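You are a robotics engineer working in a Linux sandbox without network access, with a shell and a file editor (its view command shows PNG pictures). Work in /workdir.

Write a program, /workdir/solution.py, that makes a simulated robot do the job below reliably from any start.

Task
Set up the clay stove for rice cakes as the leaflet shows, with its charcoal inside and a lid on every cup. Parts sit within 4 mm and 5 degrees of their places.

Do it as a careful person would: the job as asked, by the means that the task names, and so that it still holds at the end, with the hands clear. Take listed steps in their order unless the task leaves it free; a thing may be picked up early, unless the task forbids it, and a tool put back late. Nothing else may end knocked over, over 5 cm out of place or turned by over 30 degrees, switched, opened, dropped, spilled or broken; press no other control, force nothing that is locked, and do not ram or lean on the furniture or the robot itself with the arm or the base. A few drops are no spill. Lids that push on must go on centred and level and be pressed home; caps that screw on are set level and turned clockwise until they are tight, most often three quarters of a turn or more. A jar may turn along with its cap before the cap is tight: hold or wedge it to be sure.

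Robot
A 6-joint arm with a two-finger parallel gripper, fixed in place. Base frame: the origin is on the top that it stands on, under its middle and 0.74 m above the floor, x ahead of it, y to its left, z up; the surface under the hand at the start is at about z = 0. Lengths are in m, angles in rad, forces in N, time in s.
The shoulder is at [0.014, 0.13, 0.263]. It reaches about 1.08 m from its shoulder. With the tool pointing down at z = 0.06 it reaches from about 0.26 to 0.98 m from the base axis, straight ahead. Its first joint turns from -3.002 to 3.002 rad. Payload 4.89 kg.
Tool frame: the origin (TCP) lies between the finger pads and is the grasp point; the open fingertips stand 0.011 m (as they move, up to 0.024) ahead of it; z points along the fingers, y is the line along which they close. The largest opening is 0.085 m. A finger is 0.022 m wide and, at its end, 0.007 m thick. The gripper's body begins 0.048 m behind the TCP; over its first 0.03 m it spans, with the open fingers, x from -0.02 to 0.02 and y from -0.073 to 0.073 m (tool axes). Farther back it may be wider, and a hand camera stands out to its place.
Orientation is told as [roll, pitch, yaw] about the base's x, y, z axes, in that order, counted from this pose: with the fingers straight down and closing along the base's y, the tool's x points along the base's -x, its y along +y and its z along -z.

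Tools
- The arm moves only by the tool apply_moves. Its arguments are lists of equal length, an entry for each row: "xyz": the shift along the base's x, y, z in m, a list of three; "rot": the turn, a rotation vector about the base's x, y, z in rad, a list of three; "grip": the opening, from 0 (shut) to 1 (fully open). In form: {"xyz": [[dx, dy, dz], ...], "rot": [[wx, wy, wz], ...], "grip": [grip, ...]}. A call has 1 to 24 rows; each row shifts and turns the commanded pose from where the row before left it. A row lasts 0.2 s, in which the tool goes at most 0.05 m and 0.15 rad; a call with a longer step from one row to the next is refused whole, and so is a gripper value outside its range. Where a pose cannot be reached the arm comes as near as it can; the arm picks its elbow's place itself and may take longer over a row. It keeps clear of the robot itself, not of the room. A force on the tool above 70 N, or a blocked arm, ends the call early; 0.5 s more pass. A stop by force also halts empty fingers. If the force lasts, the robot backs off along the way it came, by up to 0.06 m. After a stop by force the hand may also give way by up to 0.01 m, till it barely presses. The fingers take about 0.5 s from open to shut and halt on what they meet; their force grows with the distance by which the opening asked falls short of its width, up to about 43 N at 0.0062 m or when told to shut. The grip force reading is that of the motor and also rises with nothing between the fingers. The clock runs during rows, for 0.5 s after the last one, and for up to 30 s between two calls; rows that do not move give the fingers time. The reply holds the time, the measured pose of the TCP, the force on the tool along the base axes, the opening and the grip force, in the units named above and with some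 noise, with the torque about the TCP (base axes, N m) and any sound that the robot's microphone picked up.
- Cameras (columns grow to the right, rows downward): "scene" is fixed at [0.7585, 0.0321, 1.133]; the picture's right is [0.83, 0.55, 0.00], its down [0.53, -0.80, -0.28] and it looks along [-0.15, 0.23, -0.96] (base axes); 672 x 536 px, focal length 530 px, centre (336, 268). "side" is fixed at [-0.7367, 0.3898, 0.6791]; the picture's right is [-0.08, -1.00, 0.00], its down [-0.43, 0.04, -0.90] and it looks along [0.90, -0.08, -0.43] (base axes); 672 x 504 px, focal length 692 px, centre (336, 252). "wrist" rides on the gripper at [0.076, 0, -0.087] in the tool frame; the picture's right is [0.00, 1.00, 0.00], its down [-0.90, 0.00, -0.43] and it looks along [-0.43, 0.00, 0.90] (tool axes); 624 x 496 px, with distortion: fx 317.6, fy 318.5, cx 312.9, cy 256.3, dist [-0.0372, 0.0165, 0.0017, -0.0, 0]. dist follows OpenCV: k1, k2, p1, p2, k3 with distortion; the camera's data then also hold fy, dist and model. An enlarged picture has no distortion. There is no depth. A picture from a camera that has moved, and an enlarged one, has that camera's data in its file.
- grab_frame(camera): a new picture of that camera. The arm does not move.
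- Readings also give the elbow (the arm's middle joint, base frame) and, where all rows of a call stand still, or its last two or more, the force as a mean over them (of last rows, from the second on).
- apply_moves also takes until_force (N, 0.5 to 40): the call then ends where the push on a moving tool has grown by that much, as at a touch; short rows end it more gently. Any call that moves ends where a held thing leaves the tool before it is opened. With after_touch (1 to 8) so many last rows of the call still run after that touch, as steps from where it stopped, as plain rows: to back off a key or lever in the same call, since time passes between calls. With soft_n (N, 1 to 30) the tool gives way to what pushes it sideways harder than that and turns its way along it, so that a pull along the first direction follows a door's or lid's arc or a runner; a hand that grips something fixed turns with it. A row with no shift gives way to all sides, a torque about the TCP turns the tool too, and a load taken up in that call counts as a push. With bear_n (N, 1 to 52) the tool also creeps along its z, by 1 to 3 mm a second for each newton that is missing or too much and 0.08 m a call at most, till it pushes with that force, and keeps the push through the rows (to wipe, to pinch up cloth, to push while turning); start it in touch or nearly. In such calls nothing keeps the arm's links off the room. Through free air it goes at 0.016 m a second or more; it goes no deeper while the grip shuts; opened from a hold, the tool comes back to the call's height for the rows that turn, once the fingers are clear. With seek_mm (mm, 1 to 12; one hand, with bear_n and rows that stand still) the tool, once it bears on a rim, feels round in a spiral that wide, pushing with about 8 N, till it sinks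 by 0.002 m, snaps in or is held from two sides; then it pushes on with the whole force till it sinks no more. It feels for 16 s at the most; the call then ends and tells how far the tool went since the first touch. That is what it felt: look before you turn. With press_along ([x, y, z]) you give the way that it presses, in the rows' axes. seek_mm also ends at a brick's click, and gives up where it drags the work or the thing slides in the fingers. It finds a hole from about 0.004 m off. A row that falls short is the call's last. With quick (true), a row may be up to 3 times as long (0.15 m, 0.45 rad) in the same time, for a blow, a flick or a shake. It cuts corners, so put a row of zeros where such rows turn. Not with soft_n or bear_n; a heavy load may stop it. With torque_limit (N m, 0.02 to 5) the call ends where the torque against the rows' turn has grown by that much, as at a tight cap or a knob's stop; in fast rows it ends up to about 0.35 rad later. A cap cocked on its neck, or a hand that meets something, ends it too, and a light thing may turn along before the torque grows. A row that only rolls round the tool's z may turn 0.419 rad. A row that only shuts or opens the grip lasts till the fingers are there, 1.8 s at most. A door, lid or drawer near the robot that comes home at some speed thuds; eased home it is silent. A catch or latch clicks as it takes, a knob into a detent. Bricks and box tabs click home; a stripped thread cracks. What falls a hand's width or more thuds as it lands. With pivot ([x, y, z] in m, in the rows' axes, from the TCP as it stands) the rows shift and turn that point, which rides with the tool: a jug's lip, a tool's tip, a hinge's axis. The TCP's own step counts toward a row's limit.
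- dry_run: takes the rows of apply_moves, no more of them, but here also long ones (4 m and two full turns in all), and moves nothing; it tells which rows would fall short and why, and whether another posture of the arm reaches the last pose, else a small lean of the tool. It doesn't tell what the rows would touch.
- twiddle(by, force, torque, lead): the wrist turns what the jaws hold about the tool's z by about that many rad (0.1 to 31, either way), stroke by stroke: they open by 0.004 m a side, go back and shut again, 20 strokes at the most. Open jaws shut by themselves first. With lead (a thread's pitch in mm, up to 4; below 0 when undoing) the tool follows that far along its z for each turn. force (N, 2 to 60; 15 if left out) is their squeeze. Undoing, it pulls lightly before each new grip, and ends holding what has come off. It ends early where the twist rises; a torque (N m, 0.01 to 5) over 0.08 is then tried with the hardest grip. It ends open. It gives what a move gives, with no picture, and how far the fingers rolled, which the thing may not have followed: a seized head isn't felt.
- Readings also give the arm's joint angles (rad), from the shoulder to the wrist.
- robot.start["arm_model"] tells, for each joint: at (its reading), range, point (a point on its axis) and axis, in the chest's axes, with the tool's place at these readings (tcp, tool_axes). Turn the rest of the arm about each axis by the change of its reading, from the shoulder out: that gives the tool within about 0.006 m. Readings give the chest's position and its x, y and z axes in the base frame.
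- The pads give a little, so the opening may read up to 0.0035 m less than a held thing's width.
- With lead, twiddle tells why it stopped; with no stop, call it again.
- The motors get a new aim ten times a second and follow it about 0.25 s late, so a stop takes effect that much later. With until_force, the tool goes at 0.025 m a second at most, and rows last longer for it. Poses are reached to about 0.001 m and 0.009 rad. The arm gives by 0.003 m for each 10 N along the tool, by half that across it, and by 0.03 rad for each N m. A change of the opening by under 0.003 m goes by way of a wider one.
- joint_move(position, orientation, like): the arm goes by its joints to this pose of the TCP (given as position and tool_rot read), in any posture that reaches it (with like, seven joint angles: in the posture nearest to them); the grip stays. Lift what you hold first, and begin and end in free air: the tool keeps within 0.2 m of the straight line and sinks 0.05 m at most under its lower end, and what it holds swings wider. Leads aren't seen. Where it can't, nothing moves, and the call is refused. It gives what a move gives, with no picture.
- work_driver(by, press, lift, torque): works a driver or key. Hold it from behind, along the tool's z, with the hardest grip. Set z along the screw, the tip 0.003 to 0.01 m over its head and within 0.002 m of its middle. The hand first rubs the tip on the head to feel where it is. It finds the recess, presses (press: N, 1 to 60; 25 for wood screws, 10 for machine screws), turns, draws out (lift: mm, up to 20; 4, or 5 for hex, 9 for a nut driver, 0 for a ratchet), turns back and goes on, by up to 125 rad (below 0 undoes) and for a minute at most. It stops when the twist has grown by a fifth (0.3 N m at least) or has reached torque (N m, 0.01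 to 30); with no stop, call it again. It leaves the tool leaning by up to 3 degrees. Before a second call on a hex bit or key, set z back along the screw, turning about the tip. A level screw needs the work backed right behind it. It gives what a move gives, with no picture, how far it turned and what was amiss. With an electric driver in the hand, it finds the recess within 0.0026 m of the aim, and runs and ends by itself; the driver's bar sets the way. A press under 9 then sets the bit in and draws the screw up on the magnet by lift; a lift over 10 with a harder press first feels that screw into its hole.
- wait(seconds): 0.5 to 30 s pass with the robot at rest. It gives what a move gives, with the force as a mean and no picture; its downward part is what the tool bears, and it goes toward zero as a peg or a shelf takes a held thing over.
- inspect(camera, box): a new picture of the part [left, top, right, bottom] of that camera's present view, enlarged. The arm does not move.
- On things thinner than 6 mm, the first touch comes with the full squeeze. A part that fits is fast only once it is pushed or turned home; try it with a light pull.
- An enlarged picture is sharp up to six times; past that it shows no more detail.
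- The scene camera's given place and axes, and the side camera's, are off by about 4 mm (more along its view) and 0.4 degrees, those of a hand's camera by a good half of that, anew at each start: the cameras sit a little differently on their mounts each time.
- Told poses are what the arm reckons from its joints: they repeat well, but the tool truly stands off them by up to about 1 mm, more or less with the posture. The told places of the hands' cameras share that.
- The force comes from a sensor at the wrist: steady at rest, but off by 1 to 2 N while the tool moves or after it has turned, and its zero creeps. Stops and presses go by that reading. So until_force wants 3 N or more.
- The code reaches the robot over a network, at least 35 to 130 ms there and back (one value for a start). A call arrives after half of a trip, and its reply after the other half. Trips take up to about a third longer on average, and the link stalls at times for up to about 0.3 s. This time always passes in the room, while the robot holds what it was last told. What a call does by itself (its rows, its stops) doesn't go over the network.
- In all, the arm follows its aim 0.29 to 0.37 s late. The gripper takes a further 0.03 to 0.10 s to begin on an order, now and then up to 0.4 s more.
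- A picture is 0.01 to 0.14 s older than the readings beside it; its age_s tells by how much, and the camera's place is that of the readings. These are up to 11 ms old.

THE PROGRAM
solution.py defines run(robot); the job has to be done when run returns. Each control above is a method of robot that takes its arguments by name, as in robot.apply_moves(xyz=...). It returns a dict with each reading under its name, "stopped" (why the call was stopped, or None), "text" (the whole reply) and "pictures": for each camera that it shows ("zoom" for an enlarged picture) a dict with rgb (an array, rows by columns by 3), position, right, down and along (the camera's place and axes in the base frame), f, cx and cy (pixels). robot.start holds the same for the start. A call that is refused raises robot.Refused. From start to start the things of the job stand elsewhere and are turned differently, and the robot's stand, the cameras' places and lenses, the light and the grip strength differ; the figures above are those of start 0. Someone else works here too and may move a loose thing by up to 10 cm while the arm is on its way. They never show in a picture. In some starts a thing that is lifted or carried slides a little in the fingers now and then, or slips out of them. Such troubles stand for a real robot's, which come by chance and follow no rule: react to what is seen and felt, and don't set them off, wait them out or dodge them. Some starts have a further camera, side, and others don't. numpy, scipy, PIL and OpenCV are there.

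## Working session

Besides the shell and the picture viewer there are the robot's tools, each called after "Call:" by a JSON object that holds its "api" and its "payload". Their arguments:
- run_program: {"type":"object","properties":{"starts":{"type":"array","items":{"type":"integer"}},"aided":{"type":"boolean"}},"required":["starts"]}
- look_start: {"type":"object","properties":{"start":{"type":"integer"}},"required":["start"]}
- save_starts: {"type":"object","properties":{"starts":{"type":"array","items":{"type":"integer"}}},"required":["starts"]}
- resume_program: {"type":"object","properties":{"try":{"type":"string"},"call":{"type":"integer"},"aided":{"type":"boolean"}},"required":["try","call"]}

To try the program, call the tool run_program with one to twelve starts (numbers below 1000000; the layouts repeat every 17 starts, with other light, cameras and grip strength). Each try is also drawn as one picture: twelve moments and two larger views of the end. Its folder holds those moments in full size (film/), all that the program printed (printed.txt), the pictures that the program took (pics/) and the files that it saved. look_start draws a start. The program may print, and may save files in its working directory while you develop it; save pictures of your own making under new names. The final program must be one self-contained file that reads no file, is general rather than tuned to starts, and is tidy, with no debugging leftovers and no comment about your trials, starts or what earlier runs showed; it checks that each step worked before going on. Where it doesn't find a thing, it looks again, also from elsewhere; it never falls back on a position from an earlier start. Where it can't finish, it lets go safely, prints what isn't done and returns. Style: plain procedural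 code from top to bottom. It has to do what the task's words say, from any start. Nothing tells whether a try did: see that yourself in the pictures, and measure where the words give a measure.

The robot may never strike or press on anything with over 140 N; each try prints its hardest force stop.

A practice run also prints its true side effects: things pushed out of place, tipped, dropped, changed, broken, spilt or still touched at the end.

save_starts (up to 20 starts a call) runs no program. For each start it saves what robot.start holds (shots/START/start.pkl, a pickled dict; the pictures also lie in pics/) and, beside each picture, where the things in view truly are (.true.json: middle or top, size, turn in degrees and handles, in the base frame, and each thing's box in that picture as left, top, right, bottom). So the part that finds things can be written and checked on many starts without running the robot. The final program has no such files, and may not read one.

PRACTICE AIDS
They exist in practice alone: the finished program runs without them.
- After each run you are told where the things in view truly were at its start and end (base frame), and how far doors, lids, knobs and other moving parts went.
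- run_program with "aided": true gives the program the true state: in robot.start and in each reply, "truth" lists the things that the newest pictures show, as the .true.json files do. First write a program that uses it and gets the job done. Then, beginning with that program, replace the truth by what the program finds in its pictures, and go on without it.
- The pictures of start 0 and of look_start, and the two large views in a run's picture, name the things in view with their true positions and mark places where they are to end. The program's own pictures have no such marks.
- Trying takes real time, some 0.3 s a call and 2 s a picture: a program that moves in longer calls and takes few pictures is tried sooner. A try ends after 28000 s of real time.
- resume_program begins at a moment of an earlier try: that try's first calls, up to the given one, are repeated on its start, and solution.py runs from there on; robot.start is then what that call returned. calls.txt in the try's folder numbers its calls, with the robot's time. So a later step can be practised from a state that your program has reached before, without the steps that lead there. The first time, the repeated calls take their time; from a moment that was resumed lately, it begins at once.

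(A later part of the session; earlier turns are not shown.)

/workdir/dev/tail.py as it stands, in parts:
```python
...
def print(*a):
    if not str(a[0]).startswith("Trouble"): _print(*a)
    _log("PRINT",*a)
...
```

```bash
cd /workdir/dev; cat src/40_finding.py; cat tail.py
```

```text
# ---------------------------------------------------------------- finding the things

COUNTS = {"stove": 1, "plate": 1, "grate": 1, "cup": 6, "lid": 6, "charcoal": 1, "door": 1}
HOLDER_FLOOR = 0.008


def find_table(rig):
    picture = rig.robot.start["pictures"]["scene"]
    green = laid_flat(rig, make_view(picture, told_camera(picture)), 0)[0]["table"] > 0.5
    green = cv2.morphologyEx(green.astype(np.uint8), cv2.MORPH_OPEN, np.ones((9, 9), np.uint8))
    if not green.any():
        raise Trouble("the table top is not to be seen")
    rig.table = cv2.convexHull(GRID[green > 0].astype(np.float32))


def inside_table(rig, xy):
    return cv2.pointPolygonTest(rig.table, (float(xy[0]), float(xy[1])), True)


def sweep(rig, stagger=0.0):
    """Yields wrist views from high above all of the table that the arm reaches."""
    for distance, step, lean in ((0.36, 32, 12), (0.53, -21, 0), (0.72, 19, 0)):
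        for direction in (np.arange(-6, 7) + stagger) * step * DEG:
            hand = hand_at(rig, distance, direction, 0.34, outward=lean * DEG)
            if abs(direction) < 2.4 and inside_table(rig, hand[:2, 3]) > 0.1:
                travel(rig, hand, OPEN)
                yield look(rig)


def list_things(rig, views):
    """The best sightings of each kind in all the views, as many as the set has."""
    found, claimed = {}, []
    for kind, count in COUNTS.items():
        found[kind] = []
        seen = [sighting for view in views for sighting in sightings(rig, view, kind)]
        for score, xy in sorted(seen, key=lambda sighting: -sighting[0]):
            if score > 0.4 and len(found[kind]) < count and all(np.linalg.norm(xy - at) > r for at, r in claimed):
                found[kind].append(xy)
                claimed.append((xy, (LOOKS[kind].around[0] + 10) * MM))
    return found


def mouth_yaw(rig, views, xy):
    """The stove's yaw, roughly: where its mouth is, the lines of sight that pass its body meet clay."""
    mouth = np.array([(x, y, z) for x in (-34, -17, 0, 17, 34) for y in (-128, -142) for z in (15, 48)]) * MM
    yaws = np.arange(-180, 180) * DEG
    points = np.array([carried(frame((*xy, 0), yaw), mouth) for yaw in yaws])
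    clay, shown = np.zeros(len(yaws)), np.zeros(len(yaws))
    for view in views:
        masks, free = colour_masks(rig, view), in_sight(view, points)
        sight = view.camera[:3, 3] - points
        for height, radius in ((0, 0.09), (0.06, 0.105), (0.125, 0.12)):
            crossing = points + sight * (height - points[..., 2:]) / sight[..., 2:]
            free &= np.linalg.norm(crossing[..., :2] - xy, axis=-1) > radius
        clay += (sample(np.maximum(masks["clay"], masks["brown"]), project(view, points)) * free).sum(1)
        shown += free.sum(1)
    return yaws[(clay / (shown + len(mouth))).argmax()]


def find_leaflet(rig, views):
    """The middle of the leaflet's lower edge, with y pointing to its back; None if it is not seen."""
    layers = [laid_flat(rig, view, 0)[0] for view in views]
    green = np.max([layer["table"] for layer in layers], 0) > 0.5
    covered = (np.max([layer["paper"] for layer in layers], 0) > 0.5) & ~green
    table = cv2.fillConvexPoly(np.zeros(green.shape, np.uint8), ((rig.table - GRID[0, 0]) / CELL).astype(np.int32), 1)
    covered = covered * cv2.erode(table, np.ones((21, 21), np.uint8))
    count, labels, stats, _ = cv2.connectedComponentsWithStats(
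        cv2.morphologyEx(covered, cv2.MORPH_CLOSE, np.ones((3, 3), np.uint8)))
    if count < 2 or stats[1:, 4].max() * CELL ** 2 < 0.02:
        return None
    cells = GRID[labels == 1 + stats[1:, 4].argmax()]
    corners = cv2.boxPoints(cv2.minAreaRect(cells.astype(np.float32))).astype(float)
    along = unit(max(np.diff(corners[:3], axis=0), key=np.linalg.norm))
    back = np.array([-along[1], along[0]])
    if back @ (cells.mean(0) - rig.stove[:2, 3]) < 0:
        along, back = -along, -back
    front = (cells @ back).min()
    ends = np.percentile(cells[cells @ back < front + 0.025] @ along, (1, 99))
    return frame((*(ends.mean() * along + front * back), 0), np.arctan2(along[1], along[0]))


def survey(rig):
    """Looks over the table, from other places again if something is missing."""
    find_table(rig)
    move(rig, raised(rig.aim, max(0.0, 0.34 - rig.aim[2, 3])))
    views = []
    for stagger in (0.3, 0.8, 0.05):
        views += list(sweep(rig, stagger))
        found = list_things(rig, views)
        if all(len(found[kind]) == count for kind, count in COUNTS.items()):
            break
    if not found["stove"] or not found["plate"]:
        raise Trouble("the stove or the cup plate is not to be found")
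    rig.stove = frame((*found["stove"][0], 0), mouth_yaw(rig, views, found["stove"][0]))
    rig.leaflet = find_leaflet(rig, views)
    rig.parts = [Record(kind=kind, pose=frame((*xy, HOLDER_FLOOR if kind == "door" else 0)), measured=False,
                        in_holder=kind == "door", placed=False, seat=None, tries=0)
                 for kind in KINDS for xy in found[kind]]


def fallen_parts(rig):
    return [part for part in rig.parts if not part.placed and not standing(part)]


def update_places(rig, view):
    """Follows standing parts that the view shows somewhere else than they were."""
    for kind in KINDS:
        loose = [part for part in rig.parts if part.kind == kind and standing(part) and part is not rig.load]
        if not loose:
            continue
        seen = sightings(rig, view, kind)
        near = 0.025 if kind in ("door", "charcoal") else 0.012
        missing = [part for part in loose if all(np.linalg.norm(xy - part.pose[:2, 3]) > near for _, xy in seen)]
        for score, xy in seen:
            known = [middle_of(part)[:2] for part in rig.parts if not any(part is other for other in missing)]
            if rig.holder is not None and not loose[0].in_holder:
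                known.append(rig.holder[:2, 3])
            nearby = [part for part in missing if np.linalg.norm(xy - part.pose[:2, 3]) < 0.15]
            if nearby and score > 0.5 and all(np.linalg.norm(xy - other) > 0.035 for other in known):
                moved = min(nearby, key=lambda part: np.linalg.norm(xy - part.pose[:2, 3])
                            - 0.1 * in_sight(view, middle_of(part)))
                moved.pose, moved.measured = frame((*xy, moved.pose[2, 3])), False
                missing = [part for part in missing if part is not moved]


def measure(rig, part):
    """Fits the resting part in a close view. Tells whether it is there."""
    kind = KINDS[part.kind]
    views = [look_at(rig, middle_of(part), size_of(part) + 0.02)]
    shape = DOOR_IN_HOLDER if part.in_holder else kind.shape
    if standing(part):
        guesses = [part.pose]
        if kind.ways and not part.measured:
            count = int(np.ceil(12 / kind.ways))
            guesses = [part.pose @ frame(yaw=k * TURN / kind.ways / count) for k in range(count)]
        spans = spans_of(14, 2, 0, 16 if kind.ways else 0)
        pose, backing = best_of([fit(views, shape, guess, spans) for guess in guesses])
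        backing *= abs(pose[2, 3] - part.pose[2, 3]) < (0.003 if rig.mount_error.any() else 0.015)
        pose = level(pose, part.pose[2, 3])
    else:
        pose, backing = fit(views, shape, part.pose, spans_of(3, 3, 5, 5 if kind.ways else 0))
    part.measured = backing > (0.6 if standing(part) else 0.5)
    if part.measured:
        part.pose = pose
        if part.in_holder:
            rig.holder = pose
    return part.measured


def look_height(part):
    return max(0.075, 1.75 * size_of(part))


def taken(rig, part, point, depth):
    """Whether another part of this one's colour has its middle at the point, to within that depth."""
    return any(np.linalg.norm((middle_of(other) - point) / (0.02, 0.02, depth)) < 1 for other in rig.parts
               if other is not part and LOOKS[other.kind].colour == LOOKS[part.kind].colour)


def examine(rig, part, spot, reach):
    """Looks at a spot from three sides. Returns the credible fits of the part lying there in whatever way."""
    middle, views = spot + 0.4 * size_of(part) * UP, []
    for turn, slant in ((-1.3, 36), (0, 12), (1.3, 36)):
        hover(rig, middle, look_height(part) + reach, turn, slant)
        views.append(look_at(rig, middle, size_of(part) + reach + 0.01))
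    fits = []
    for pose, backing in fits_anyhow(views, part, spot, reach):
        lowest = points_of(part, pose)[:, 2].min()
        if backing > 0.55 and lowest > -0.003 and not taken(rig, part, middle_of(part, pose), 0.008):
            fits.append((pose, backing - 2 * np.clip(lowest - spot[2], 0, 0.015) - 0.005 * tilt_of(pose)))
    return fits


def stove_floor(rig):
    """The height at which something comes to rest in or on the stove."""
    return max([points_of(part)[:, 2].min() + 0.01 for part in rig.parts
                if part.placed and part.kind in ("grate", "plate")], default=0.048)


def spots_shown(rig, part, view):
    """Where the view shows the colour of a lost part, as (spot, reach), the likeliest first."""
    update_places(rig, view)
    spots = []
    for floor in (0, stove_floor(rig), STAND.top):
        for score, xy in sightings(rig, view, part.kind, floor):
            spot, out = np.append(xy, floor), np.linalg.norm(xy - rig.stove[:2, 3])
            on_stand = ((xy > STAND.low) & (xy < STAND.high)).all()
            borne = {0: out > 0.09 and inside_table(rig, xy) > -0.03, STAND.top: on_stand}.get(floor, out < 0.125)
            if borne and not taken(rig, part, spot, 0.07):
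                spots.append((np.linalg.norm(xy - middle_of(part)[:2]) - 0.4 * score, spot))
    return [(spot, max(0.03, 0.4 * size_of(part))) for _, spot in cheapest(spots)]


def spots_nearby(rig, part):
    last = middle_of(part) * [1, 1, 0]
    for turn in (0, 1.5, -1.5):
        hover(rig, last, 0.32, turn)
        yield from spots_shown(rig, part, look(rig))[:3]
    if np.linalg.norm(last - rig.stove[:3, 3]) < 0.18 + size_of(part):
        yield np.append(rig.stove[:2, 3], 0.12 if part.kind == "plate" else stove_floor(rig)), 0.07
    yield last, 0.07


def spots_anywhere(rig, part):
    for view in sweep(rig, 0.3):
        yield from spots_shown(rig, part, view)


def search(rig, part):
    """Looks for a part that is not where or how it was thought to be: nearby first, then all over the table."""
    tried, fits = [], []
    for spots in (spots_nearby, spots_anywhere):
        for spot, reach in spots(rig, part):
            fresh = all(np.linalg.norm(spot - other) + reach > wide + 0.015 for other, wide in tried)
            if fresh and bearing(rig, spot)[0] < 1.05:
                tried.append((spot, reach))
                with suppress(Trouble):
                    fits += examine(rig, part, spot, reach)
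            if fits and best_of(fits)[1] > 0.75:
                break
        if fits and best_of(fits)[1] > 0.66:
            break
    if not fits:
        raise Trouble(f"the {part.kind} is not to be found")
    pose = best_of(fits)[0]
    if KINDS[part.kind].reversible and pose[2, 2] < 0:
        pose = flipped(part, pose)
    if tilt_of(pose) < 2.5 * DEG and pose[2, 3] < 0.002:
        pose = level(pose, 0)
    part.pose, part.measured, part.in_holder = pose, True, False


def locate(rig, part):
    """Goes over the part and measures it."""
    for _ in range(2):
        aimed = part.pose
        hover(rig, middle_of(part), look_height(part))
        update_places(rig, look(rig))
        if apart(aimed, part.pose) < 0.04:
            break
    if not measure(rig, part):
        search(rig, part)


def calibrate(rig):
    """Finds how the wrist camera sits on the hand, from views of the cup plate from several sides."""
    plate = next(part for part in rig.parts if part.kind == "plate")
    for _ in range(3):
        locate(rig, plate)
        middle, pictures = plate.pose[:3, 3], []
        for turn, ahead, height in ((-1.5, 0.03, 0.1), (-0.4, 0.04, 0.24), (0.6, -0.03, 0.09), (1.6, 0.02, 0.17)):
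            hand = frame(middle, bearing(rig, middle)[1] + turn) @ frame((ahead, 0, height)) @ FINGERS_DOWN
            travel(rig, raised(hand, max(0, safe_height(rig, hand, obstacles(rig)) - height)))
            pictures.append(enlarged(rig, middle, 0.125))
        hands, cameras = (np.array(poses) for poses in zip(*rig.camera_stops))
        terms = np.vstack([np.hstack([hand[:3, :3], np.eye(3)[:, :2]]) for hand in hands])
        solved = np.linalg.lstsq(terms, (cameras - hands)[:, :3, 3].ravel(), rcond=None)[0]
        turn = Rotation.from_matrix(hands[:, :3, :3].transpose(0, 2, 1) @ cameras[:, :3, :3]).mean()
        rig.mount, rig.told_offset = nudge(np.append(solved[:3], turn.as_rotvec())), np.append(solved[3:], 0)
        rig.mount_error = np.zeros(6)
        views = [wrist_view(rig, picture) for picture in pictures]
        poses = [fit([view], PLATE, plate.pose, spans_of(10, 8, 1.5, 2))[0] for view in views]
        pairs = [nearest_edges(view, PLATE, pose, 2) for view, pose in zip(views, poses)]

        def all_misses(values):
            for view in views:
                view.camera = view.hand @ rig.mount @ nudge(values[:6])
            pose = plate.pose @ frame((*values[6:8], 0), values[8])
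            return np.concatenate([misses(view, pose, found) for view, found in zip(views, pairs)] + [100 * values])

        values = least_squares(all_misses, np.zeros(9), x_scale=MM).x
        values = least_squares(all_misses, values, loss="cauchy", f_scale=0.5, x_scale=MM).x
        all_misses(values)
        pose = plate.pose @ frame((*values[6:8], 0), values[8])
        if min(support([view], PLATE, pose) for view in views) > 0.7:
            rig.mount_error, plate.pose = values[:6], pose
            return
    raise Trouble("the wrist camera's views do not agree")


def find_stove(rig):
    """Finds the stove anew, from all round its last place."""
    views = []
    for xy in rig.stove[:2, 3] + circle_of(4, 0.13, 45 * DEG):
        hover(rig, np.append(xy, 0.125), 0.24)
        views.append(look(rig))
    seen = [sighting for view in views for sighting in sightings(rig, view, "stove")]
    if seen:
        xy = max(seen, key=lambda sighting: sighting[0])[1]
        rig.stove = frame((*xy, 0), mouth_yaw(rig, views, xy))


def measure_top(rig):
    """Fits the stove's rim, or the cup plate on it, from two sides. Tells whether it is there."""
    top, views = carried(rig.stove, (0, 0, 0.125)), []
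    for turn in (-0.9, 0.9):
        hover(rig, top, 0.17, turn)
        views.append(look_at(rig, top, 0.145))
    pose, backing = best_of([fit(views, shape, rig.stove @ frame(yaw=yaw * DEG), spans_of(16, 1, 0, 8))
                             for shape in (STOVE_RIM, STOVE_COVERED) for yaw in (0, -14, 14, -28, 28)])
    if backing < 0.5 or abs(pose[2, 3]) > 0.003:
        return False
    rig.stove = level(pose, 0)
    return True


def facing_mouth(rig, point):
    """The turn of a hand over this point with which its camera faces the stove's mouth."""
    return wrapped(yaw_of(rig.stove) + 90 * DEG - bearing(rig, point)[1])


def measure_mouth(rig):
    """Fits the stove's mouth from where the hand will bring the door. Tells whether its place is known."""
    slot, front = carried(rig.stove, [(0, -0.134, 0.052), (0, -0.16, 0.052)])
    hover(rig, front, 0.098, facing_mouth(rig, front))
    pose, backing = fit([look_at(rig, slot, 0.055)], STOVE_MOUTH, rig.stove, spans_of(4, yaw=2),
                        frame(slot, yaw_of(rig.stove)))
    if backing > 0.55:
        rig.mouth = pose
        return True
    hidden = any(np.linalg.norm(middle_of(part) - slot) < size_of(part) + 0.05 for part in fallen_parts(rig))
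    return hidden and apart(rig.mouth, rig.stove) < 0.004


def measure_stove(rig):
    """Measures the stove. If it has been moved, what is on it has gone along."""
    last = rig.stove
    for _ in range(3):
        if measure_top(rig):
            last = rig.stove
            for part in rig.parts:
                if part.placed and shifted(part, rig.stove @ part.seat) > 0.003:
                    part.pose = rig.stove @ part.seat
            if measure_mouth(rig):
                return
        find_stove(rig)
    rig.stove = last
    raise Trouble("the stove is not to be made out")


# ======================= development logging (not part of the program)
import pickle as _pk, traceback as _tb, sys as _sys, os as _os, time as _time
_RIG=[None]; _FITS=[]; _CALLS=[0]; _PICS=[0]; _ANY=[]
def _d(p): return f"{np.round(p[:3,3]*1000,1).tolist()} yaw {yaw_of(p)/DEG:.1f} tilt {tilt_of(p)/DEG:.1f}"
def _h(p): return f"{np.round(p[:3,3]*1000,1).tolist()} ypr {np.round(Rotation.from_matrix((p@FINGERS_DOWN)[:3,:3]).as_euler('ZYX')/DEG,1).tolist()}"
_LOG=open("log.txt","w")
_print=print
def _log(*a): _print(f"[{_CALLS[0]} {_RIG[0].reading['clock'] if _RIG[0] else 0}]",*a,file=_LOG,flush=True)
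def print(*a):
    if not str(a[0]).startswith("Trouble"): _print(*a)
    _log("PRINT",*a)
def _overlay(view,shape,pose,txt):
    im=(255*(view.rgb[:,:,::-1]/255)**0.75).astype(np.uint8).copy()
    pts,n=outline(view,shape,pose)
    if len(pts):
        P=carried(pose,pts); d=edge_distances(view,P,n)
        for u,k in zip(project(view,P),d): cv2.circle(im,(int(round(u[0]*8)),int(round(u[1]*8))),12,(255,255,0) if k<2.1 else (255,0,255),-1,cv2.LINE_AA,3)
    cv2.putText(im,txt,(3,480),0,0.7,(0,255,255),2); return cv2.resize(im,(624,496))
def _name(shape): return next((k for k,v in globals().items() if v is shape and k.isupper()),None) or next((k.upper()+"_SEAT" for k,v in KINDS.items() if (v.shape[:,:3]==shape[0,:3]).all(1).any()),"?")
def _report(views,shape,guess,pose,s,who):
    nm=_name(shape)
    _log(f"  fit {who} {nm} s={s:.2f} {_d(pose)} d={np.round((pose-guess)[:3,3]*1000,1).tolist()}")
    cv2.imwrite(f"f{_CALLS[0]:03d}_{who}_{nm}.jpg",np.hstack([_overlay(v,shape,pose,f"{_CALLS[0]} {who} {s:.2f}") for v in views]),[1,80])
def _slim(views): return [{x:y for x,y in vars(v).items() if x not in("rgb","edges","colours")} for v in views]
_fit=fit; _PEND=[]
def fit(views,shape,guess,*a,**k):
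    pose,s=_fit(views,shape,guess,*a,**k); f=_sys._getframe(1)
    while f.f_code.co_name[0]=="<": f=f.f_back
    who=f.f_code.co_name
    if who!="fits_anyhow":
        _FITS.append(dict(call=_CALLS[0],who=who,views=_slim(views),shape=_name(shape),rows=shape,guess=guess,a=a,k=k,pose=pose,s=s))
        _PEND.append((views,shape,guess,pose,s,who))
        if who not in("measure","measure_top"): _flush()
    return pose,s
def _flush():
    if _PEND: _report(*max(_PEND,key=lambda f:f[4])); _PEND.clear()
_mv=make_view
def make_view(picture,*a,**k):
    v=_mv(picture,*a,**k); v.n=picture.get("_n"); return v
def _wrap(name,after):
    f=globals()[name]
    def g(*a,**k):
        r=f(*a,**k); _flush(); after(r,*a,**k); return r
    globals()[name]=g
def _state(rig): return _pk.dumps({k:v for k,v in vars(rig).items() if k not in("robot",)})
def _any(r,views,part,spot,reach):
    _ANY.append(dict(call=_CALLS[0],views=_slim(views),kind=part.kind,spot=spot,reach=reach,fits=r,rig=_state(_RIG[0]),index=[p is part for p in _RIG[0].parts].index(True)))
    _log("  ANY",np.round(spot*1000).tolist(),reach,[round(s,2) for _,s in r]); _report(views,KINDS[part.kind].shape,frame(spot),*best_of(r),"anyhow")
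def _rd(rig): r=rig.reading; return f"F{r['ft_force']} gap {r['finger_gap']} ff {r['finger_force']}"
_wrap("fits_anyhow",_any)
_wrap("make_rig",lambda r,*a:_RIG.__setitem__(0,r))
_wrap("survey",lambda r,rig:(_log("stove",_d(rig.stove),"leaflet",rig.leaflet is not None and _d(rig.leaflet)),_log([(p.kind,*np.round(p.pose[:2,3]*1000).astype(int).tolist()) for p in rig.parts])))
_wrap("calibrate",lambda r,rig:_log("calib",np.round(rig.told_offset*1000,2),np.round(rig.mount_error*1000,2)))
_wrap("take",lambda r,rig,part,*a:_log("TOOK",part.kind,"" if rig.grip.usual else "FALLEN",_h(rig.aim),_rd(rig)))
_wrap("check_load",lambda r,rig:_log("  held",_d(FINGERS_DOWN@rig.held),_rd(rig)))
_wrap("park",lambda r,rig:_log("PARKED",_h(rig.aim)))
_wrap("feel",lambda r,rig,*a,**k:_log("  lower",r,_h(hand_of(rig.reading)),"load at "+_d(hand_of(rig.reading)@rig.held) if rig.load else "",_rd(rig)))
_wrap("check_seat",lambda r,rig,pl,part,**k:_log("SEATED" if pl.part else "NOT SEATED",pl.name,_d(inverse(target_of(rig,pl))@part.pose)))
_pg=plan_grasp
def plan_grasp(rig,part):
    try: return _pg(rig,part)
    except Trouble:
        _pk.dump((_state(rig),[p is part for p in rig.parts].index(True)),open(f"nograsp{_CALLS[0]}.pkl","wb")); raise
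class _Proxy:
    def __init__(s,r): s._r=r; s.start=r.start; s.Refused=r.Refused; s.calls=[]
    def __getattr__(s,n):
        f=getattr(s._r,n)
        def g(**k):
            _flush(); r=f(**k); _CALLS[0]+=1
            for p in r.get("pictures",{}).values(): p["_n"]=_PICS[0]; _PICS[0]+=1
            s.calls.append((n,k,{a:({c:{x:y for x,y in p.items() if x!="rgb"} for c,p in b.items()} if a=="pictures" else b) for a,b in r.items()}))
            if r.get("stopped") and "as much as was asked" not in r["stopped"] or "heard" in r["text"]: _log("!!",n,r.get("position"),r.get("ft_force"),[l[:90] for l in r["text"].split("\n") if "heard" in l or "stopped" in l])
            return r
        return g
_run=run
def run(robot):
    p=_Proxy(robot)
    try: _run(p)
    except Exception: print(_tb.format_exc())
    _log("cpu",round(_time.process_time()))
    for n,o in dict(fits=_FITS,calls=p.calls,start=robot.start,any=_ANY).items(): _pk.dump(o,open(n+".pkl","wb"))
```

```bash
cd /workdir; python3 -c "
import pickle
c=pickle.load(open('runs/018_start49/calls.pkl','rb'))
print(type(c),len(c))
for i,x in enumerate(c):
    if 52<=i<=67 or i>=91: print(i,str(x)[:1500]); print()
"; sed -n 50,70p runs/018_start49/calls.txt | cut -c1-300
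```

```text
<class 'list'> 98
52 ('inspect', {'camera': 'wrist', 'box': [149, 83, 475, 342]}, {'stopped': None, 'text': '1.88 times; it has an f, cx and cy of its own', '1.88 times; it has an f, cx and cy of its own': '', 'pictures': {'zoom': {'position': array([0.094 , 0.2441, 0.2235]), 'right': array([-0.9904,  0.138 ,  0.0023]), 'down': array([0.1379, 0.9899, 0.031 ]), 'along': array([ 0.002 ,  0.031 , -0.9995]), 'f': 597.1, 'cx': 313.6, 'cy': 332.9, 'age_s': 0.026, '_n': 20}}})

53 ('dry_run', {'xyz': [[0.023436999712125234, 0.169045596438125, 0.1365370062511263], [-0.006382351440357953, -0.049592849653828985, -0.08468467182215672], [-0.022211454200065067, -0.16097019658650258, -0.07999999999999999], [-0.0028320778919509876, -0.015829087349699678, -0.05259676157796695], [0.0028320778919509876, 0.015829087349699678, 0.05259676157796695], [-0.0028320778919509876, -0.015829087349699678, 0.007403238422033054]], 'rot': [[0.05961504297955134, -0.009942605177085046, -0.020212141223906046], [0.059644965423271856, -0.008835068521247711, -0.021005222373802434], [-1.2127866499113284e-18, 0.0, -2.4847966054403198e-17], [0.0, 0.0, 0.0], [0.0, 0.0, 0.0], [0.0, 0.0, 0.0]], 'grip': [1.0, 1.0, 1.0, 1.0, 1.0, 1.0]}, {'stopped': None, 'text': 'every row is in reach', 'every row is in reach': '', 'pictures': {}})

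54 ('apply_moves', {'xyz': [[-0.0012612235621990014, -0.010282364357443119, -0.005753973287746961], [-0.0024918566949535953, -0.02006905666295769, -0.008593660061834332], [-0.0014037256711451895, -0.011166028781805754, -0.0031513911477135254]], 'rot': [[0.029520236157192847, -0.005059026107616967, -0.009904043913078924], [0.057648221679472283, -0.009102820398536654, -0.01991588649305212], [0.03209361800207967, -0.004612640987177634, -0.011392909117113006]], 'grip': [0.8470588235294118, 0.8470588235294118, 0.8470588235294118]}, {'stopped': None, 'text': "clock: 99.9\nposition: [0.0921, 0.2356, 0.0962]\ntool_rot: [0.0, 0.3, 1.393]\nft_force: [-0.2, 1.0, 0.7]\nft_torque: [-0.1, -0.02, 0.02]\nfinger_gap: 0.072\nfinger_force: 0.1\njoint angles: [0.977, -0.059, 0.0, 2.642, 2.307, 1.689, -0.4]\nelbow: [0.04, -0.0169, 0.6869]\njoints allow a turn about the tool's z of: [3.316, -2.618]\nchest position: [-0.0, -0.0001, 0.263]\nchest axes: [[1.0, 0.0, 0.0], [0.0, 1.0, 0.0], [0.0, 0.0, 1.0]]", 'clock': 99.9, 'position': [0.0921, 0.2356, 0.0962], 'tool_rot': [0.0, 0.3, 1.393], 'ft_force': [-0.2, 1.0, 0.7], 'ft_torque': [-0.1, -0.02, 0.02], 'finger_gap': 0.072, 'finger_force': 0.1, 'joint angles': [0.977, -0.059, 0.0, 2.642, 2.307, 1.689, -0.4], 'elbow': [0.04, -0.0169, 0.6869], "joints allow a turn about the tool's z of": [3.316, -2.618], 'chest position': [-0.0, -0.0001, 0.263], 'chest axes': [[1.0, 0.0, 0.0], [0.0, 1.0, 0.0], [0.0, 0.0, 1.0]], 'pictures': {}})

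55 ('apply_moves', {'xyz': [[3.644445583654565e-05, -4.246337154997781e-05, -0.0035731500994206356], [3.644445583655953e-05, -4.246337154995006e-05, -0.0035731500994206356], [3.644445583654565e-05, -4.246337154997781e-05, -0.0035731500994206356]], 'rot': [[0.0, 0.0, 0.0], [0.0, 0.0, 0.0], [0.0, 0.0, 0.0]], 'grip': [0.8470588235294118, 0.8470588235294118, 0.8470588235294118], 'until_force': 6}, {'stopped': None, 'text': "clock: 101.2\nposition: [0.092, 0.2349, 0.085]\ntool_rot: [-0.004, 0.3, 1.391]\nft_force: [0.1, 0.0, 0.5]\nft_torque: [0.01, 0.01, 0.0]\nfinger_gap: 0.072\nfinger_force: 0.0\njoint angles: [0.979, -0.012, 0.0, 2.656, 2.368, 1.693, -0.396]\nelbow: [0.0508, -0.0, 0.6881]\njoints allow a turn about the tool's z of: [3.316, -2.618]\nchest position: [-0.0, -0.0001, 0.263]\nchest axes: [[1.0, 0.0, 0.0], [0.0, 1.0, 0.0], [0.0, 0.0, 1.0]]", 'clock': 101.2, 'position': [0.092, 0.2349, 0.085], 'tool_rot': [-0.004, 0.3, 1.391], 'ft_force': [0.1, 0.0, 0.5], 'ft_torque': [0.01, 0.01, 0.0], 'finger_gap': 0.072, 'finger_force': 0.0, 'joint angles': [0.979, -0.012, 0.0, 2.656, 2.368, 1.693, -0.396], 'elbow': [0.0508, -0.0, 0.6881], "joints allow a turn about the tool's z of": [3.316, -2.618], 'chest position': [-0.0, -0.0001, 0.263], 'chest axes': [[1.0, 0.0, 0.0], [0.0, 1.0, 0.0], [0.0, 0.0, 1.0]], 'pictures': {}})

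56 ('grab_frame', {'camera': 'wrist'}, {'stopped': None, 'text': 'taken', 'taken': '', 'pictures': {'wrist': {'position': array([0.0841, 0.1903, 0.1904]), 'right': array([-0.9843,  0.1766, -0.0021]), 'down': array([0.1745, 0.974 , 0.1445]), 'along': array([ 0.0275,  0.1419, -0.9895]), 'f': 317.6, 'cx': 312.9, 'cy': 256.3, 'fy': 318.5, 'dist': array([-0.0372,  0.0165,  0.0017, -0.    ,  0.    ]), 'model': 'radial', 'age_s': 0.031, '_n': 21}}})

57 ('inspect', {'camera': 'wrist', 'box': [121, 105, 502, 408]}, {'stopped': None, 'text': '1.61 times; it has an f, cx and cy of its own', '1.61 times; it has an f, cx and cy of its own': '', 'pictures': {'zoom': {'position': array([0.0841, 0.1903, 0.1905]), 'right': array([-0.9843,  0.1765, -0.0021]), 'down': array([0.1744, 0.974 , 0.1445]), 'along': array([ 0.0275,  0.142 , -0.9895]), 'f': 510.7, 'cx': 314.2, 'cy': 248.9, 'age_s': 0.028, '_n': 22}}})

58 ('apply_moves', {'xyz': [[-0.000407227635352822, -0.0023723915217826186, -0.007933787605026665], [-0.0007562798942266913, -0.0044058699690248115, -0.014734176980763805], [-0.000407227635352822, -0.0023723915217826186, -0.007933787605026665]], 'rot': [[0.000252200405873266, -4.51052917439989e-05, 0.0002886469801177863], [0.0004683721823361016, -8.37669703817089e-05, 0.0005360586773616372], [0.0002522004058732804, -4.5105291744002155e-05, 0.00028864698011779437]], 'grip': [0.8470588235294118, 0.8470588235294118, 0.8470588235294118]}, {'stopped': None, 'text': "clock: 104.0\nposition: [0.0911, 0.2263, 0.0549]\ntool_rot: [-0.002, 0.295, 1.391]\nft_force: [0.0, 0.0, 0.6]\nft_torque: [0.01, 0.01, -0.01]\nfinger_gap: 0.072\nfinger_force: 0.0\njoint angles: [0.96, 0.113, 0.0, 2.71, 2.555, 1.695, -0.414]\nelbow: [0.082, 0.043, 0.6851]\njoints allow a turn about the tool's z of: [3.491, -2.618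]\nchest position: [-0.0, -0.0001, 0.263]\nchest axes: [[1.0, 0.0, 0.0], [0.0, 1.0, 0.0], [0.0, 0.0, 1.0]]", 'clock': 104.0, 'position': [0.0911, 0.2263, 0.0549], 'tool_rot': [-0.002, 0.295, 1.391], 'ft_force': [0.0, 0.0, 0.6], 'ft_torque': [0.01, 0.01, -0.01], 'finger_gap': 0.072, 'finger_force': 0.0, 'joint angles': [0.96, 0.113, 0.0, 2.71, 2.555, 1.695, -0.414], 'elbow': [0.082, 0.043, 0.6851], "joints allow a turn about the tool's z of": [3.491, -2.618], 'chest position': [-0.0, -0.0001, 0.263], 'chest axes': [[1.0, 0.0, 0.0], [0.0, 1.0, 0.0], [0.0, 0.0, 1.0]], 'pictures': {}})

59 ('apply_moves', {'xyz': [[-0.00021582371563787228, -0.0011663619673767112, -0.0038369539261639413], [-0.00021582371563788616, -0.0011663619673766834, -0.0038369539261639343], [-0.00021582371563787228, -0.0011663619673767112, -0.0038369539261639413], [-0.00021582371563787228, -0.0011663619673767112, -0.0038369539261639343], [-0.00021582371563787228, -0.0011663619673766834, -0.0038369539261639413], [-5.3739399785826536e-05, -0.00029042031768650167, -0.00095538898674076], [-5.373939978581266e-05, -0.00029042031768650167, -0.0009553889867407531], [-5.3739399785826536e-05, -0.00029042031768650167, -0.00095538898674076]], 'rot': [[0.0, 0.0, 0.0], [0.0, 0.0, 0.0], [0.0, 0.0, 0.0], [0.0, 0.0, 0.0], [0.0, 0.0, 0.0], [0.0, 0.0, 0.0], [0.0, 0.0, 0.0], [0.0, 0.0, 0.0]], 'grip': [0.8470588235294118, 0.8470588235294118, 0.8470588235294118, 0.8470588235294118, 0.8470588235294118, 0.8470588235294118, 0.8470588235294118, 0.8470588235294118], 'until_force': 5}, {'stopped': None, 'text': "clock: 106.3\nposition: [0.0893, 0.2188, 0.0327]\ntool_rot: [-0.002, 0.295, 1.391]\nft_force: [-0.1, -0.1, -0.2]\nft_torque: [0.01, -0.01, -0.01]\nfinger_gap: 0.072\nfinger_force: 0.0\njoint angles: [0.949, 0.229, 0.0, 2.744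, 2.704, 1.698, -0.424]\nelbow: [0.1103, 0.082, 0.6772]\njoints allow a turn about the tool's z of: [3.491, -2.618]\nchest position: [-0.0, -0.0001, 0.263]\nchest axes: [[1.0, 0.0, 0.0], [0.0, 1.0, 0.0], [0.0, 0.0, 1.0]]", 'clock': 106.3, 'position': [0.0893, 0.2188, 0.0327], 'tool_rot': [-

60 ('inspect', {'camera': 'wrist', 'box': [49, 78, 573, 496]}, {'stopped': None, 'text': '1.16 times; it has an f, cx and cy of its own', '1.16 times; it has an f, cx and cy of its own': '', 'pictures': {'zoom': {'position': array([0.0815, 0.1739, 0.1378]), 'right': array([-9.842e-01,  1.773e-01, -7.000e-04]), 'down': array([0.1752, 0.9732, 0.149 ]), 'along': array([ 0.027 ,  0.1464, -0.9888]), 'f': 369.6, 'cx': 314.1, 'cy': 213.2, 'age_s': 0.043, '_n': 23}}})

61 ('apply_moves', {'xyz': [[0.0, 0.0, 0.0], [0.0, 0.0, 0.0]], 'rot': [[0.0, 0.0, 0.0], [0.0, 0.0, 0.0]], 'grip': [0.5529411764705882, 0.5529411764705882]}, {'stopped': None, 'text': "clock: 107.9\nposition: [0.0894, 0.219, 0.0326]\ntool_rot: [-0.004, 0.295, 1.391]\nft_force: [-1.1, 0.6, 7.8]\nmean force: [-0.18, 0.34, 1.32]\nft_torque: [-0.06, 0.13, -0.11]\nfinger_gap: 0.0568\nfinger_force: 23.0\njoint angles: [0.949, 0.229, 0.0, 2.744, 2.707, 1.698, -0.424]\nelbow: [0.1103, 0.082, 0.6772]\njoints allow a turn about the tool's z of: [3.491, -2.618]\nchest position: [-0.0, -0.0001, 0.263]\nchest axes: [[1.0, 0.0, 0.0], [0.0, 1.0, 0.0], [0.0, 0.0, 1.0]]", 'clock': 107.9, 'position': [0.0894, 0.219, 0.0326], 'tool_rot': [-0.004, 0.295, 1.391], 'ft_force': [-1.1, 0.6, 7.8], 'mean force': [-0.18, 0.34, 1.32], 'ft_torque': [-0.06, 0.13, -0.11], 'finger_gap': 0.0568, 'finger_force': 23.0, 'joint angles': [0.949, 0.229, 0.0, 2.744, 2.707, 1.698, -0.424], 'elbow': [0.1103, 0.082, 0.6772], "joints allow a turn about the tool's z of": [3.491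, -2.618], 'chest position': [-0.0, -0.0001, 0.263], 'chest axes': [[1.0, 0.0, 0.0], [0.0, 1.0, 0.0], [0.0, 0.0, 1.0]], 'pictures': {}})

62 ('dry_run', {'xyz': [[0.19591381012171788, 0.16984333192245973, 0.21728143340012365], [0.2508566863475796, -0.023403934724790798, -0.07140000000000002], [1.1102230246251565e-16, 0.0, -0.08], [0.0, 0.0, -0.016], [0.001255100120804653, 0.015942749294769687, 0.052623696835274486], [-0.001255100120804653, -0.015942749294769687, 0.007376303164725512]], 'rot': [[0.028726584551840188, -0.005859067273100516, 0.039978424147753065], [-0.02813759980983906, 0.0012527663990926834, 0.045886755460512935], [-1.2351563665563196e-16, 1.3130695798069302e-16, 1.663400737454864e-16], [0.0, 0.0, 0.0], [0.0, 0.0, 0.0], [0.0, 0.0, 0.0]], 'grip': [0.5529411764705882, 0.5529411764705882, 0.5529411764705882, 0.5529411764705882, 0.5529411764705882, 0.5529411764705882]}, {'stopped': None, 'text': 'every row is in reach', 'every row is in reach': '', 'pictures': {}})

63 ('apply_moves', {'xyz': [[0.0, 0.0, 0.00670838619720826], [0.0, 0.0, 0.01730057492964237], [1.3877787807814457e-17, 0.0, 0.023655888169102815], [0.0, -2.7755575615628914e-17, 0.025774325915589646], [1.3877787807814457e-17, 0.0, 0.02365588816910283], [0.0, 0.0, 0.017300574929642376], [0.0, 0.0, 0.00670838619720826]], 'rot': [[0.0, 0.0, 0.0], [0.0, 0.0, 0.0], [0.0, 0.0, 0.0], [0.0, 0.0, 0.0], [0.0, 0.0, 0.0], [0.0, 0.0, 0.0], [0.0, 0.0, 0.0]], 'grip': [0.5529411764705882, 0.5529411764705882, 0.5529411764705882, 0.5529411764705882, 0.5529411764705882, 0.5529411764705882, 0.5529411764705882]}, {'stopped': None, 'text': "clock: 110.0\nposition: [0.0897, 0.2189, 0.142]\ntool_rot: [-0.002, 0.297, 1.391]\nft_force: [-0.1, 0.3, -2.6]\nft_torque: [-0.05, -0.03, -0.01]\nfinger_gap: 0.0568\nfinger_force: 22.6\njoint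 angles: [0.949, -0.288, 0.0, 2.621, 2.065, 1.698, -0.424]\nelbow: [-0.016, -0.094, 0.671]\nout of reach, approached as far as the arm can: row 6 (row 6: the arm would meet the robot's body; short by 0.005 m and 0.0 rad)\njoints allow a turn about the tool's z of: [3.491, -2.618]\nchest position: [-0.0, -0.0001, 0.263]\nchest axes: [[1.0, 0.0, 0.0], [0.0, 1.0, 0.0], [0.0, 0.0, 1.0]]", 'clock': 110.0, 'position': [0.0897, 0.2189, 0.142], 'tool_rot': [-0.002, 0.297, 1.391], 'ft_force': [-0.1, 0.3, -2.6], 'ft_torque': [-0.05, -0.03, -0.01], 'finger_gap': 0.0568, 'finger_force': 22.6, 'joint angles': [0.949, -0.288, 0.0, 2.621, 2.065, 1.698, -0.424], 'elbow': [-0.016, -0.094, 0.67

64 ('dry_run', {'xyz': [[0.03393894678691342, 0.22647736693557444, 0.10800000000000001], [0.023786431806220726, 0.1369332881611212, -0.1124], [5.551115123125783e-17, 0.0, -0.08000000000000002], [0.0, 0.0, -0.025], [0.014980637525555063, 0.0055970555399295074, 0.05262369683527447], [-0.014980637525555063, -0.0055970555399295074, 0.007376303164725526]], 'rot': [[0.036138846645990576, -0.01776683587513426, -0.5184129162618302], [-0.022865102957656376, 0.030697291203731932, -0.5281058993780686], [8.750743457094042e-17, 2.6556381757916228e-17, -1.2738723710852293e-16], [0.0, 0.0, 0.0], [0.0, 0.0, 0.0], [0.0, 0.0, 0.0]], 'grip': [0.5529411764705882, 0.5529411764705882, 0.5529411764705882, 0.5529411764705882, 0.5529411764705882, 0.5529411764705882]}, {'stopped': None, 'text': 'every row is in reach', 'every row is in reach': '', 'pictures': {}})

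65 ('apply_moves', {'xyz': [[0.0, 0.0, 0.005886967887608369], [0.0, 0.0, 0.005886967887608396], [0.0005202407349036015, 0.003601327016513556, -0.0006413066652586064], [0.0014813378148336026, 0.010215542161150754, -0.0018173764869586495], [0.002329366691105769, 0.015949056283358742, -0.002817475004247505], [0.003069403807584109, 0.02080735859246352, -0.003605279874638795], [0.0037032211367089007, 0.024798229445789688, -0.004129740040834329], [0.004229267366953754, 0.02792727558623065, -0.004344636223887227], [0.004642116063995963, 0.030190554741273135, -0.0042514789684124366], [0.004933378578604514, 0.03157748114229708, -0.003895106199791165], [0.0050929009325718505, 0.03207530854904511, -0.0033502344002505208], [0.005109425930546044, 0.03166973224850955, -0.0027520371455968667], [0.004973348283313722, 0.030357897251979182, -0.002183175896848799], [0.004676366995647163, 0.028141372887535876, -0.0017015598204843524], [0.004212007335952089, 0.025024955113935987, -0.001316698426877566], [0.0035757691034499772, 0.021013472410168932, -0.0010069577845531058], [0.0027655397778715285, 0.016110457995824223, -0.0007358393123202689], [0.0017817481266316493, 0.010315435183030242, -0.00046245593226884596], [0.0006299399124599092, 0.0036351984875894194, -0.00016257759198770594]], 'rot': [[0.0, 0.0, 0.0], [0.0, 0.0, 0.0], [0.0013169563238700566, -0.000758464451886512, -0.010086540750737404], [0.0036141784946562895, -0.0020528365294887937, -0.028657278158113884], [0.0052823733165949915, -0.00291

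66 ('dry_run', {'xyz': [[0.03392540876460001, 0.22637930070827936, 0.10800000000000001], [0.023799969828534134, 0.1369313543884163, -0.1124], [5.551115123125783e-17, 0.0, -0.08000000000000002], [0.0, 0.0, -0.025], [0.014980637525555063, 0.0055970555399295074, 0.05262369683527447], [-0.014980637525555063, -0.0055970555399295074, 0.007376303164725526]], 'rot': [[0.0353041587821567, -0.016836183096646442, -0.518550747340579], [-0.023763484516948728, 0.03113357557402314, -0.5279705309439274], [8.750743457094042e-17, 2.6556381757916228e-17, -1.2738723710852293e-16], [0.0, 0.0, 0.0], [0.0, 0.0, 0.0], [0.0, 0.0, 0.0]], 'grip': [0.5529411764705882, 0.5529411764705882, 0.5529411764705882, 0.5529411764705882, 0.5529411764705882, 0.5529411764705882]}, {'stopped': None, 'text': 'every row is in reach', 'every row is in reach': '', 'pictures': {}})

67 ('apply_moves', {'xyz': [[0.0, 0.0, 0.005862715305171878], [0.0, 0.0, 0.005862715305171878], [0.0005200609177259952, 0.003600527938189213, -0.0006398278841999727], [0.0014808528829142464, 0.010213290040122919, -0.0018130755368471752], [0.002328669241038056, 0.015945482142571438, -0.0028110006000636456], [0.0030686123439464807, 0.020802652642603642, -0.003596850384676442], [0.0037024354550644067, 0.02479244078710885, -0.004120320483589651], [0.0042285674737697065, 0.027920395671326093, -0.004335579800057526], [0.00464159164973213, 0.03018277853729112, -0.004243120815575707], [0.004933091187185462, 0.03156900305102328, -0.003887825566945613], [0.005092857052367505, 0.03206619036893421, -0.0033462426048282423], [0.005109654907505798, 0.03166041368206163, -0.0027508015279166104], [0.00497384624348611, 0.030348827571662296, -0.002183203769084971], [0.004677066736139407, 0.028132815270426326, -0.0017033966084340352], [0.004212830088931141, 0.02501727332615078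, -0.0013193067413519721], [0.0035766066026655663, 0.021006974688224767, -0.0010097647370738427], [0.0027662748155668215, 0.01610546034510707, -0.0007380454611281423], [0.0017822436701122324, 0.010312126949692413, -0.00046398062034734566], [0.0006301173249830816, 0.003634002084199617, -0.0001630874682228417]], 'rot': [[0.0, 0.0, 0.0], [0.0, 0.0, 0.0], [0.0013009494511503426, -0.0007354059053613061, -0.01009285746979865], [0.003568539938478209, -0.001988417534545382, -0.028674516219282284], [0.005210414222797595, -0.002814738135

91 ('apply_moves', {'xyz': [[0.0, 0.0, 0.005862715305171878], [0.0, 0.0, 0.005862715305171878], [0.0005200609177259952, 0.003600527938189213, -0.0006398278841999727], [0.0014808528829142464, 0.010213290040122919, -0.0018130755368471752], [0.002328669241038056, 0.015945482142571438, -0.0028110006000636456], [0.0030686123439464807, 0.020802652642603642, -0.003596850384676442], [0.0037024354550644067, 0.02479244078710885, -0.004120320483589651], [0.0042285674737697065, 0.027920395671326093, -0.004335579800057526], [0.00464159164973213, 0.03018277853729112, -0.004243120815575707], [0.004933091187185462, 0.03156900305102328, -0.003887825566945613], [0.005092857052367505, 0.03206619036893421, -0.0033462426048282423], [0.005109654907505798, 0.03166041368206163, -0.0027508015279166104], [0.00497384624348611, 0.030348827571662296, -0.002183203769084971], [0.004677066736139407, 0.028132815270426326, -0.0017033966084340352], [0.004212830088931141, 0.02501727332615078, -0.0013193067413519721], [0.0035766066026655663, 0.021006974688224767, -0.0010097647370738427], [0.0027662748155668215, 0.01610546034510707, -0.0007380454611281423], [0.0017822436701122324, 0.010312126949692413, -0.00046398062034734566], [0.0006301173249830816, 0.003634002084199617, -0.0001630874682228417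]], 'rot': [[0.0, 0.0, 0.0], [0.0, 0.0, 0.0], [0.0013009494511503426, -0.0007354059053613061, -0.01009285746979865], [0.003568539938478209, -0.001988417534545382, -0.028674516219282284], [0.005210414222797595, -0.002814738135

92 ('dry_run', {'xyz': [[0.03392540876460001, 0.22637930070827936, 0.10800000000000001], [0.023799969828534134, 0.1369313543884163, -0.1124], [5.551115123125783e-17, 0.0, -0.08000000000000002], [0.0, 0.0, -0.025], [0.014980637525555063, 0.0055970555399295074, 0.05262369683527447], [-0.014980637525555063, -0.0055970555399295074, 0.007376303164725526]], 'rot': [[0.0353041587821567, -0.016836183096646442, -0.518550747340579], [-0.023763484516948728, 0.03113357557402314, -0.5279705309439274], [8.750743457094042e-17, 2.6556381757916228e-17, -1.2738723710852293e-16], [0.0, 0.0, 0.0], [0.0, 0.0, 0.0], [0.0, 0.0, 0.0]], 'grip': [0.5529411764705882, 0.5529411764705882, 0.5529411764705882, 0.5529411764705882, 0.5529411764705882, 0.5529411764705882]}, {'stopped': None, 'text': 'every row is in reach', 'every row is in reach': '', 'pictures': {}})

93 ('apply_moves', {'xyz': [[0.0, 0.0, 0.005862715305171878], [0.0, 0.0, 0.005862715305171878], [0.0005200609177259952, 0.003600527938189213, -0.0006398278841999727], [0.0014808528829142464, 0.010213290040122919, -0.0018130755368471752], [0.002328669241038056, 0.015945482142571438, -0.0028110006000636456], [0.0030686123439464807, 0.020802652642603642, -0.003596850384676442], [0.0037024354550644067, 0.02479244078710885, -0.004120320483589651], [0.0042285674737697065, 0.027920395671326093, -0.004335579800057526], [0.00464159164973213, 0.03018277853729112, -0.004243120815575707], [0.004933091187185462, 0.03156900305102328, -0.003887825566945613], [0.005092857052367505, 0.03206619036893421, -0.0033462426048282423], [0.005109654907505798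, 0.03166041368206163, -0.0027508015279166104], [0.00497384624348611, 0.030348827571662296, -0.002183203769084971], [0.004677066736139407, 0.028132815270426326, -0.0017033966084340352], [0.004212830088931141, 0.02501727332615078, -0.0013193067413519721], [0.0035766066026655663, 0.021006974688224767, -0.0010097647370738427], [0.0027662748155668215, 0.01610546034510707, -0.0007380454611281423], [0.0017822436701122324, 0.010312126949692413, -0.00046398062034734566], [0.0006301173249830816, 0.003634002084199617, -0.0001630874682228417]], 'rot': [[0.0, 0.0, 0.0], [0.0, 0.0, 0.0], [0.0013009494511503426, -0.0007354059053613061, -0.01009285746979865], [0.003568539938478209, -0.001988417534545382, -0.028674516219282284], [0.005210414222797595, -0.002814738135

94 ('apply_moves', {'xyz': [[0.0, 0.0, -0.004896551724137943], [0.0, 0.0, -0.004896551724137915], [0.0, 0.0, -0.004896551724137943], [0.0, 0.0, -0.004896551724137915], [0.0, 0.0, -0.004896551724137943], [0.0, 0.0, -0.004896551724137929], [0.0, 0.0, -0.004896551724137929], [0.0, 0.0, -0.004896551724137929], [0.0, 0.0, -0.004896551724137929], [0.0, 0.0, -0.004896551724137929], [0.0, 0.0, -0.004896551724137929], [0.0, 0.0, -0.004896551724137943], [0.0, 0.0, -0.004896551724137929], [0.0, 0.0, -0.004896551724137929], [0.0, 0.0, -0.004896551724137929], [0.0, 0.0, -0.004896551724137929], [0.0, 0.0, -0.004896551724137929], [0.0, 0.0, -0.004896551724137929], [0.0, 0.0, -0.004896551724137929], [0.0, 0.0, -0.004896551724137929], [0.0, 0.0, -0.004896551724137943], [0.0, 0.0, -0.004896551724137929], [0.0, 0.0, -0.004896551724137929], [0.0, 0.0, -0.004896551724137929]], 'rot': [[0.0, 0.0, 0.0], [0.0, 0.0, 0.0], [0.0, 0.0, 0.0], [0.0, 0.0, 0.0], [0.0, 0.0, 0.0], [0.0, 0.0, 0.0], [0.0, 0.0, 0.0], [0.0, 0.0, 0.0], [0.0, 0.0, 0.0], [0.0, 0.0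, 0.0], [0.0, 0.0, 0.0], [0.0, 0.0, 0.0], [0.0, 0.0, 0.0], [0.0, 0.0, 0.0], [0.0, 0.0, 0.0], [0.0, 0.0, 0.0], [0.0, 0.0, 0.0], [0.0, 0.0, 0.0], [0.0, 0.0, 0.0], [0.0, 0.0, 0.0], [0.0, 0.0, 0.0], [0.0, 0.0, 0.0], [0.0, 0.0, 0.0], [0.0, 0.0, 0.0]], 'grip': [0.5529411764705882, 0.5529411764705882, 0.5529411764705882, 0.5529411764705882, 0.5529411764705882, 0.5529411764705882, 0.5529411764705882, 0.5529411764705882, 0.5529411764705882, 0.5529411764705882, 0.552941

95 ('apply_moves', {'xyz': [[0.0, 0.0, 0.0], [0.0, 0.0, 0.0]], 'rot': [[0.0, 0.0, 0.0], [0.0, 0.0, 0.0]], 'grip': [0.8470588235294118, 0.8470588235294118]}, {'stopped': None, 'text': "clock: 135.0\nposition: [0.0896, 0.2188, 0.0324]\ntool_rot: [-0.002, 0.295, 1.391]\nft_force: [-0.2, 0.3, 0.1]\nmean force: [0.02, 0.3, -0.45]\nft_torque: [-0.04, -0.02, 0.0]\nfinger_gap: 0.0729\nfinger_force: 0.1\njoint angles: [0.949, 0.229, 0.0, 2.745, 2.705, 1.698, -0.426]\nelbow: [0.1099, 0.0821, 0.6769]\njoints allow a turn about the tool's z of: [3.491, -2.618]\nchest position: [-0.0, -0.0001, 0.263]\nchest axes: [[1.0, 0.0, 0.0], [0.0, 1.0, 0.0], [0.0, 0.0, 1.0]]", 'clock': 135.0, 'position': [0.0896, 0.2188, 0.0324], 'tool_rot': [-0.002, 0.295, 1.391], 'ft_force': [-0.2, 0.3, 0.1], 'mean force': [0.02, 0.3, -0.45], 'ft_torque': [-0.04, -0.02, 0.0], 'finger_gap': 0.0729, 'finger_force': 0.1, 'joint angles': [0.949, 0.229, 0.0, 2.745, 2.705, 1.698, -0.426], 'elbow': [0.1099, 0.0821, 0.6769], "joints allow a turn about the tool's z of": [3.491, -2.618], 'chest position': [-0.0, -0.0001, 0.263], 'chest axes': [[1.0, 0.0, 0.0], [0.0, 1.0, 0.0], [0.0, 0.0, 1.0]], 'pictures': {}})

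96 ('apply_moves', {'xyz': [[0.000713318134221777, 0.004083997999040467, 0.01364326252059949], [0.0013247336778404312, 0.0075845677125036814, 0.025337487538256202], [0.000713318134221777, 0.004083997999040467, 0.013643262520599497]], 'rot': [[0.0, 0.0, 0.0], [0.0, 0.0, 0.0], [0.0, 0.0, 0.0]], 'grip': [0.8470588235294118, 0.8470588235294118, 0.8470588235294118]}, {'stopped': None, 'text': "clock: 136.3\nposition: [0.0921, 0.2342, 0.0848]\ntool_rot: [-0.002, 0.295, 1.391]\nft_force: [0.1, 0.1, -0.2]\nft_torque: [-0.02, 0.02, -0.01]\nfinger_gap: 0.0729\nfinger_force: 0.1\njoint angles: [0.974, -0.016, 0.0, 2.663, 2.377, 1.691, -0.401]\nelbow: [0.05, -0.0019, 0.6882]\njoints allow a turn about the tool's z of: [3.316, -2.618]\nchest position: [-0.0, -0.0001, 0.263]\nchest axes: [[1.0, 0.0, 0.0], [0.0, 1.0, 0.0], [0.0, 0.0, 1.0]]", 'clock': 136.3, 'position': [0.0921, 0.2342, 0.0848], 'tool_rot': [-0.002, 0.295, 1.391], 'ft_force': [0.1, 0.1, -0.2], 'ft_torque': [-0.02, 0.02, -0.01], 'finger_gap': 0.0729, 'finger_force': 0.1, 'joint angles': [0.974, -0.016, 0.0, 2.663, 2.377, 1.691, -0.401], 'elbow': [0.05, -0.0019, 0.6882], "joints allow a turn about the tool's z of": [3.316, -2.618], 'chest position': [-0.0, -0.0001, 0.263], 'chest axes': [[1.0, 0.0, 0.0], [0.0, 1.0, 0.0], [0.0, 0.0, 1.0]], 'pictures': {}})

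97 ('apply_moves', {'xyz': [[0.0, 0.0, 0.005600194698249711], [0.0, 0.0, 0.005600194698249711], [0.0004496663119135935, 0.0032625635092196903, 0.005140043624272617], [0.001242754305684643, 0.009016830350038502, 0.01421277650948638], [0.0018740540904860076, 0.013597239392704297, 0.02148581013115422], [0.0023388235182741357, 0.016969383881023925, 0.026981140546798066], [0.002634718385088511, 0.01911625539320322, 0.03070900471511745], [0.00276557064586605, 0.020065656759952033, 0.03265065698347305], [0.0027399888986011645, 0.01988004784748254, 0.03276616854255168], [0.0025673900274791883, 0.018627753059690444, 0.03101343621063396], [0.002251120334774842, 0.016333051564045242, 0.02737840296313837], [0.001791142258176559, 0.012995670826395245, 0.021861874883517596], [0.0011845745166925437, 0.0085947056510991, 0.014476826633365747], [0.0004283808628357533, 0.003108126479807405, 0.005236660054372788]], 'rot': [[0.0, 0.0, 0.0], [0.0, 0.0, 0.0], [0.005911131371584028, -0.0007783855847837895, 0.0007895707806260925], [0.016332306017608367, -0.0021773488828184836, 0.00219681398009686], [0.024616443437326805, -0.0033562422399311368, 0.0033522781811325736], [0.030700203929136496, -0.004312258178562769, 0.00424725141419255], [0.03455573194133117, -0.0050234665882222945, 0.0048640465067052415], [0.03623907728000237, -0.005463060430598935, 0.005189535405881515], [0.0358703366062255, -0.0056056938040923605, 0.005219199742897164], [0.03358023671253462, -0.005427864116513461, 0.004954198807765822],

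50 91.6 s dry_run
51 96.3 s apply_moves
52 96.4 s grab_frame
53 97.5 s inspect
54 98.5 s dry_run
55 99.9 s apply_moves
56 101.2 s apply_moves
57 101.5 s grab_frame
58 102.5 s inspect
59 104.0 s apply_moves
60 106.3 s apply_moves
61 106.4 s inspect
62 107.9 s apply_moves
63 108.0 s dry_run
64 110.0 s apply_moves
65 110.2 s dry_run
66 111.2 s apply_moves
67 111.5 s dry_run
68 112.5 s apply_moves
69 112.7 s dry_run
70 113.7 s apply_moves
```

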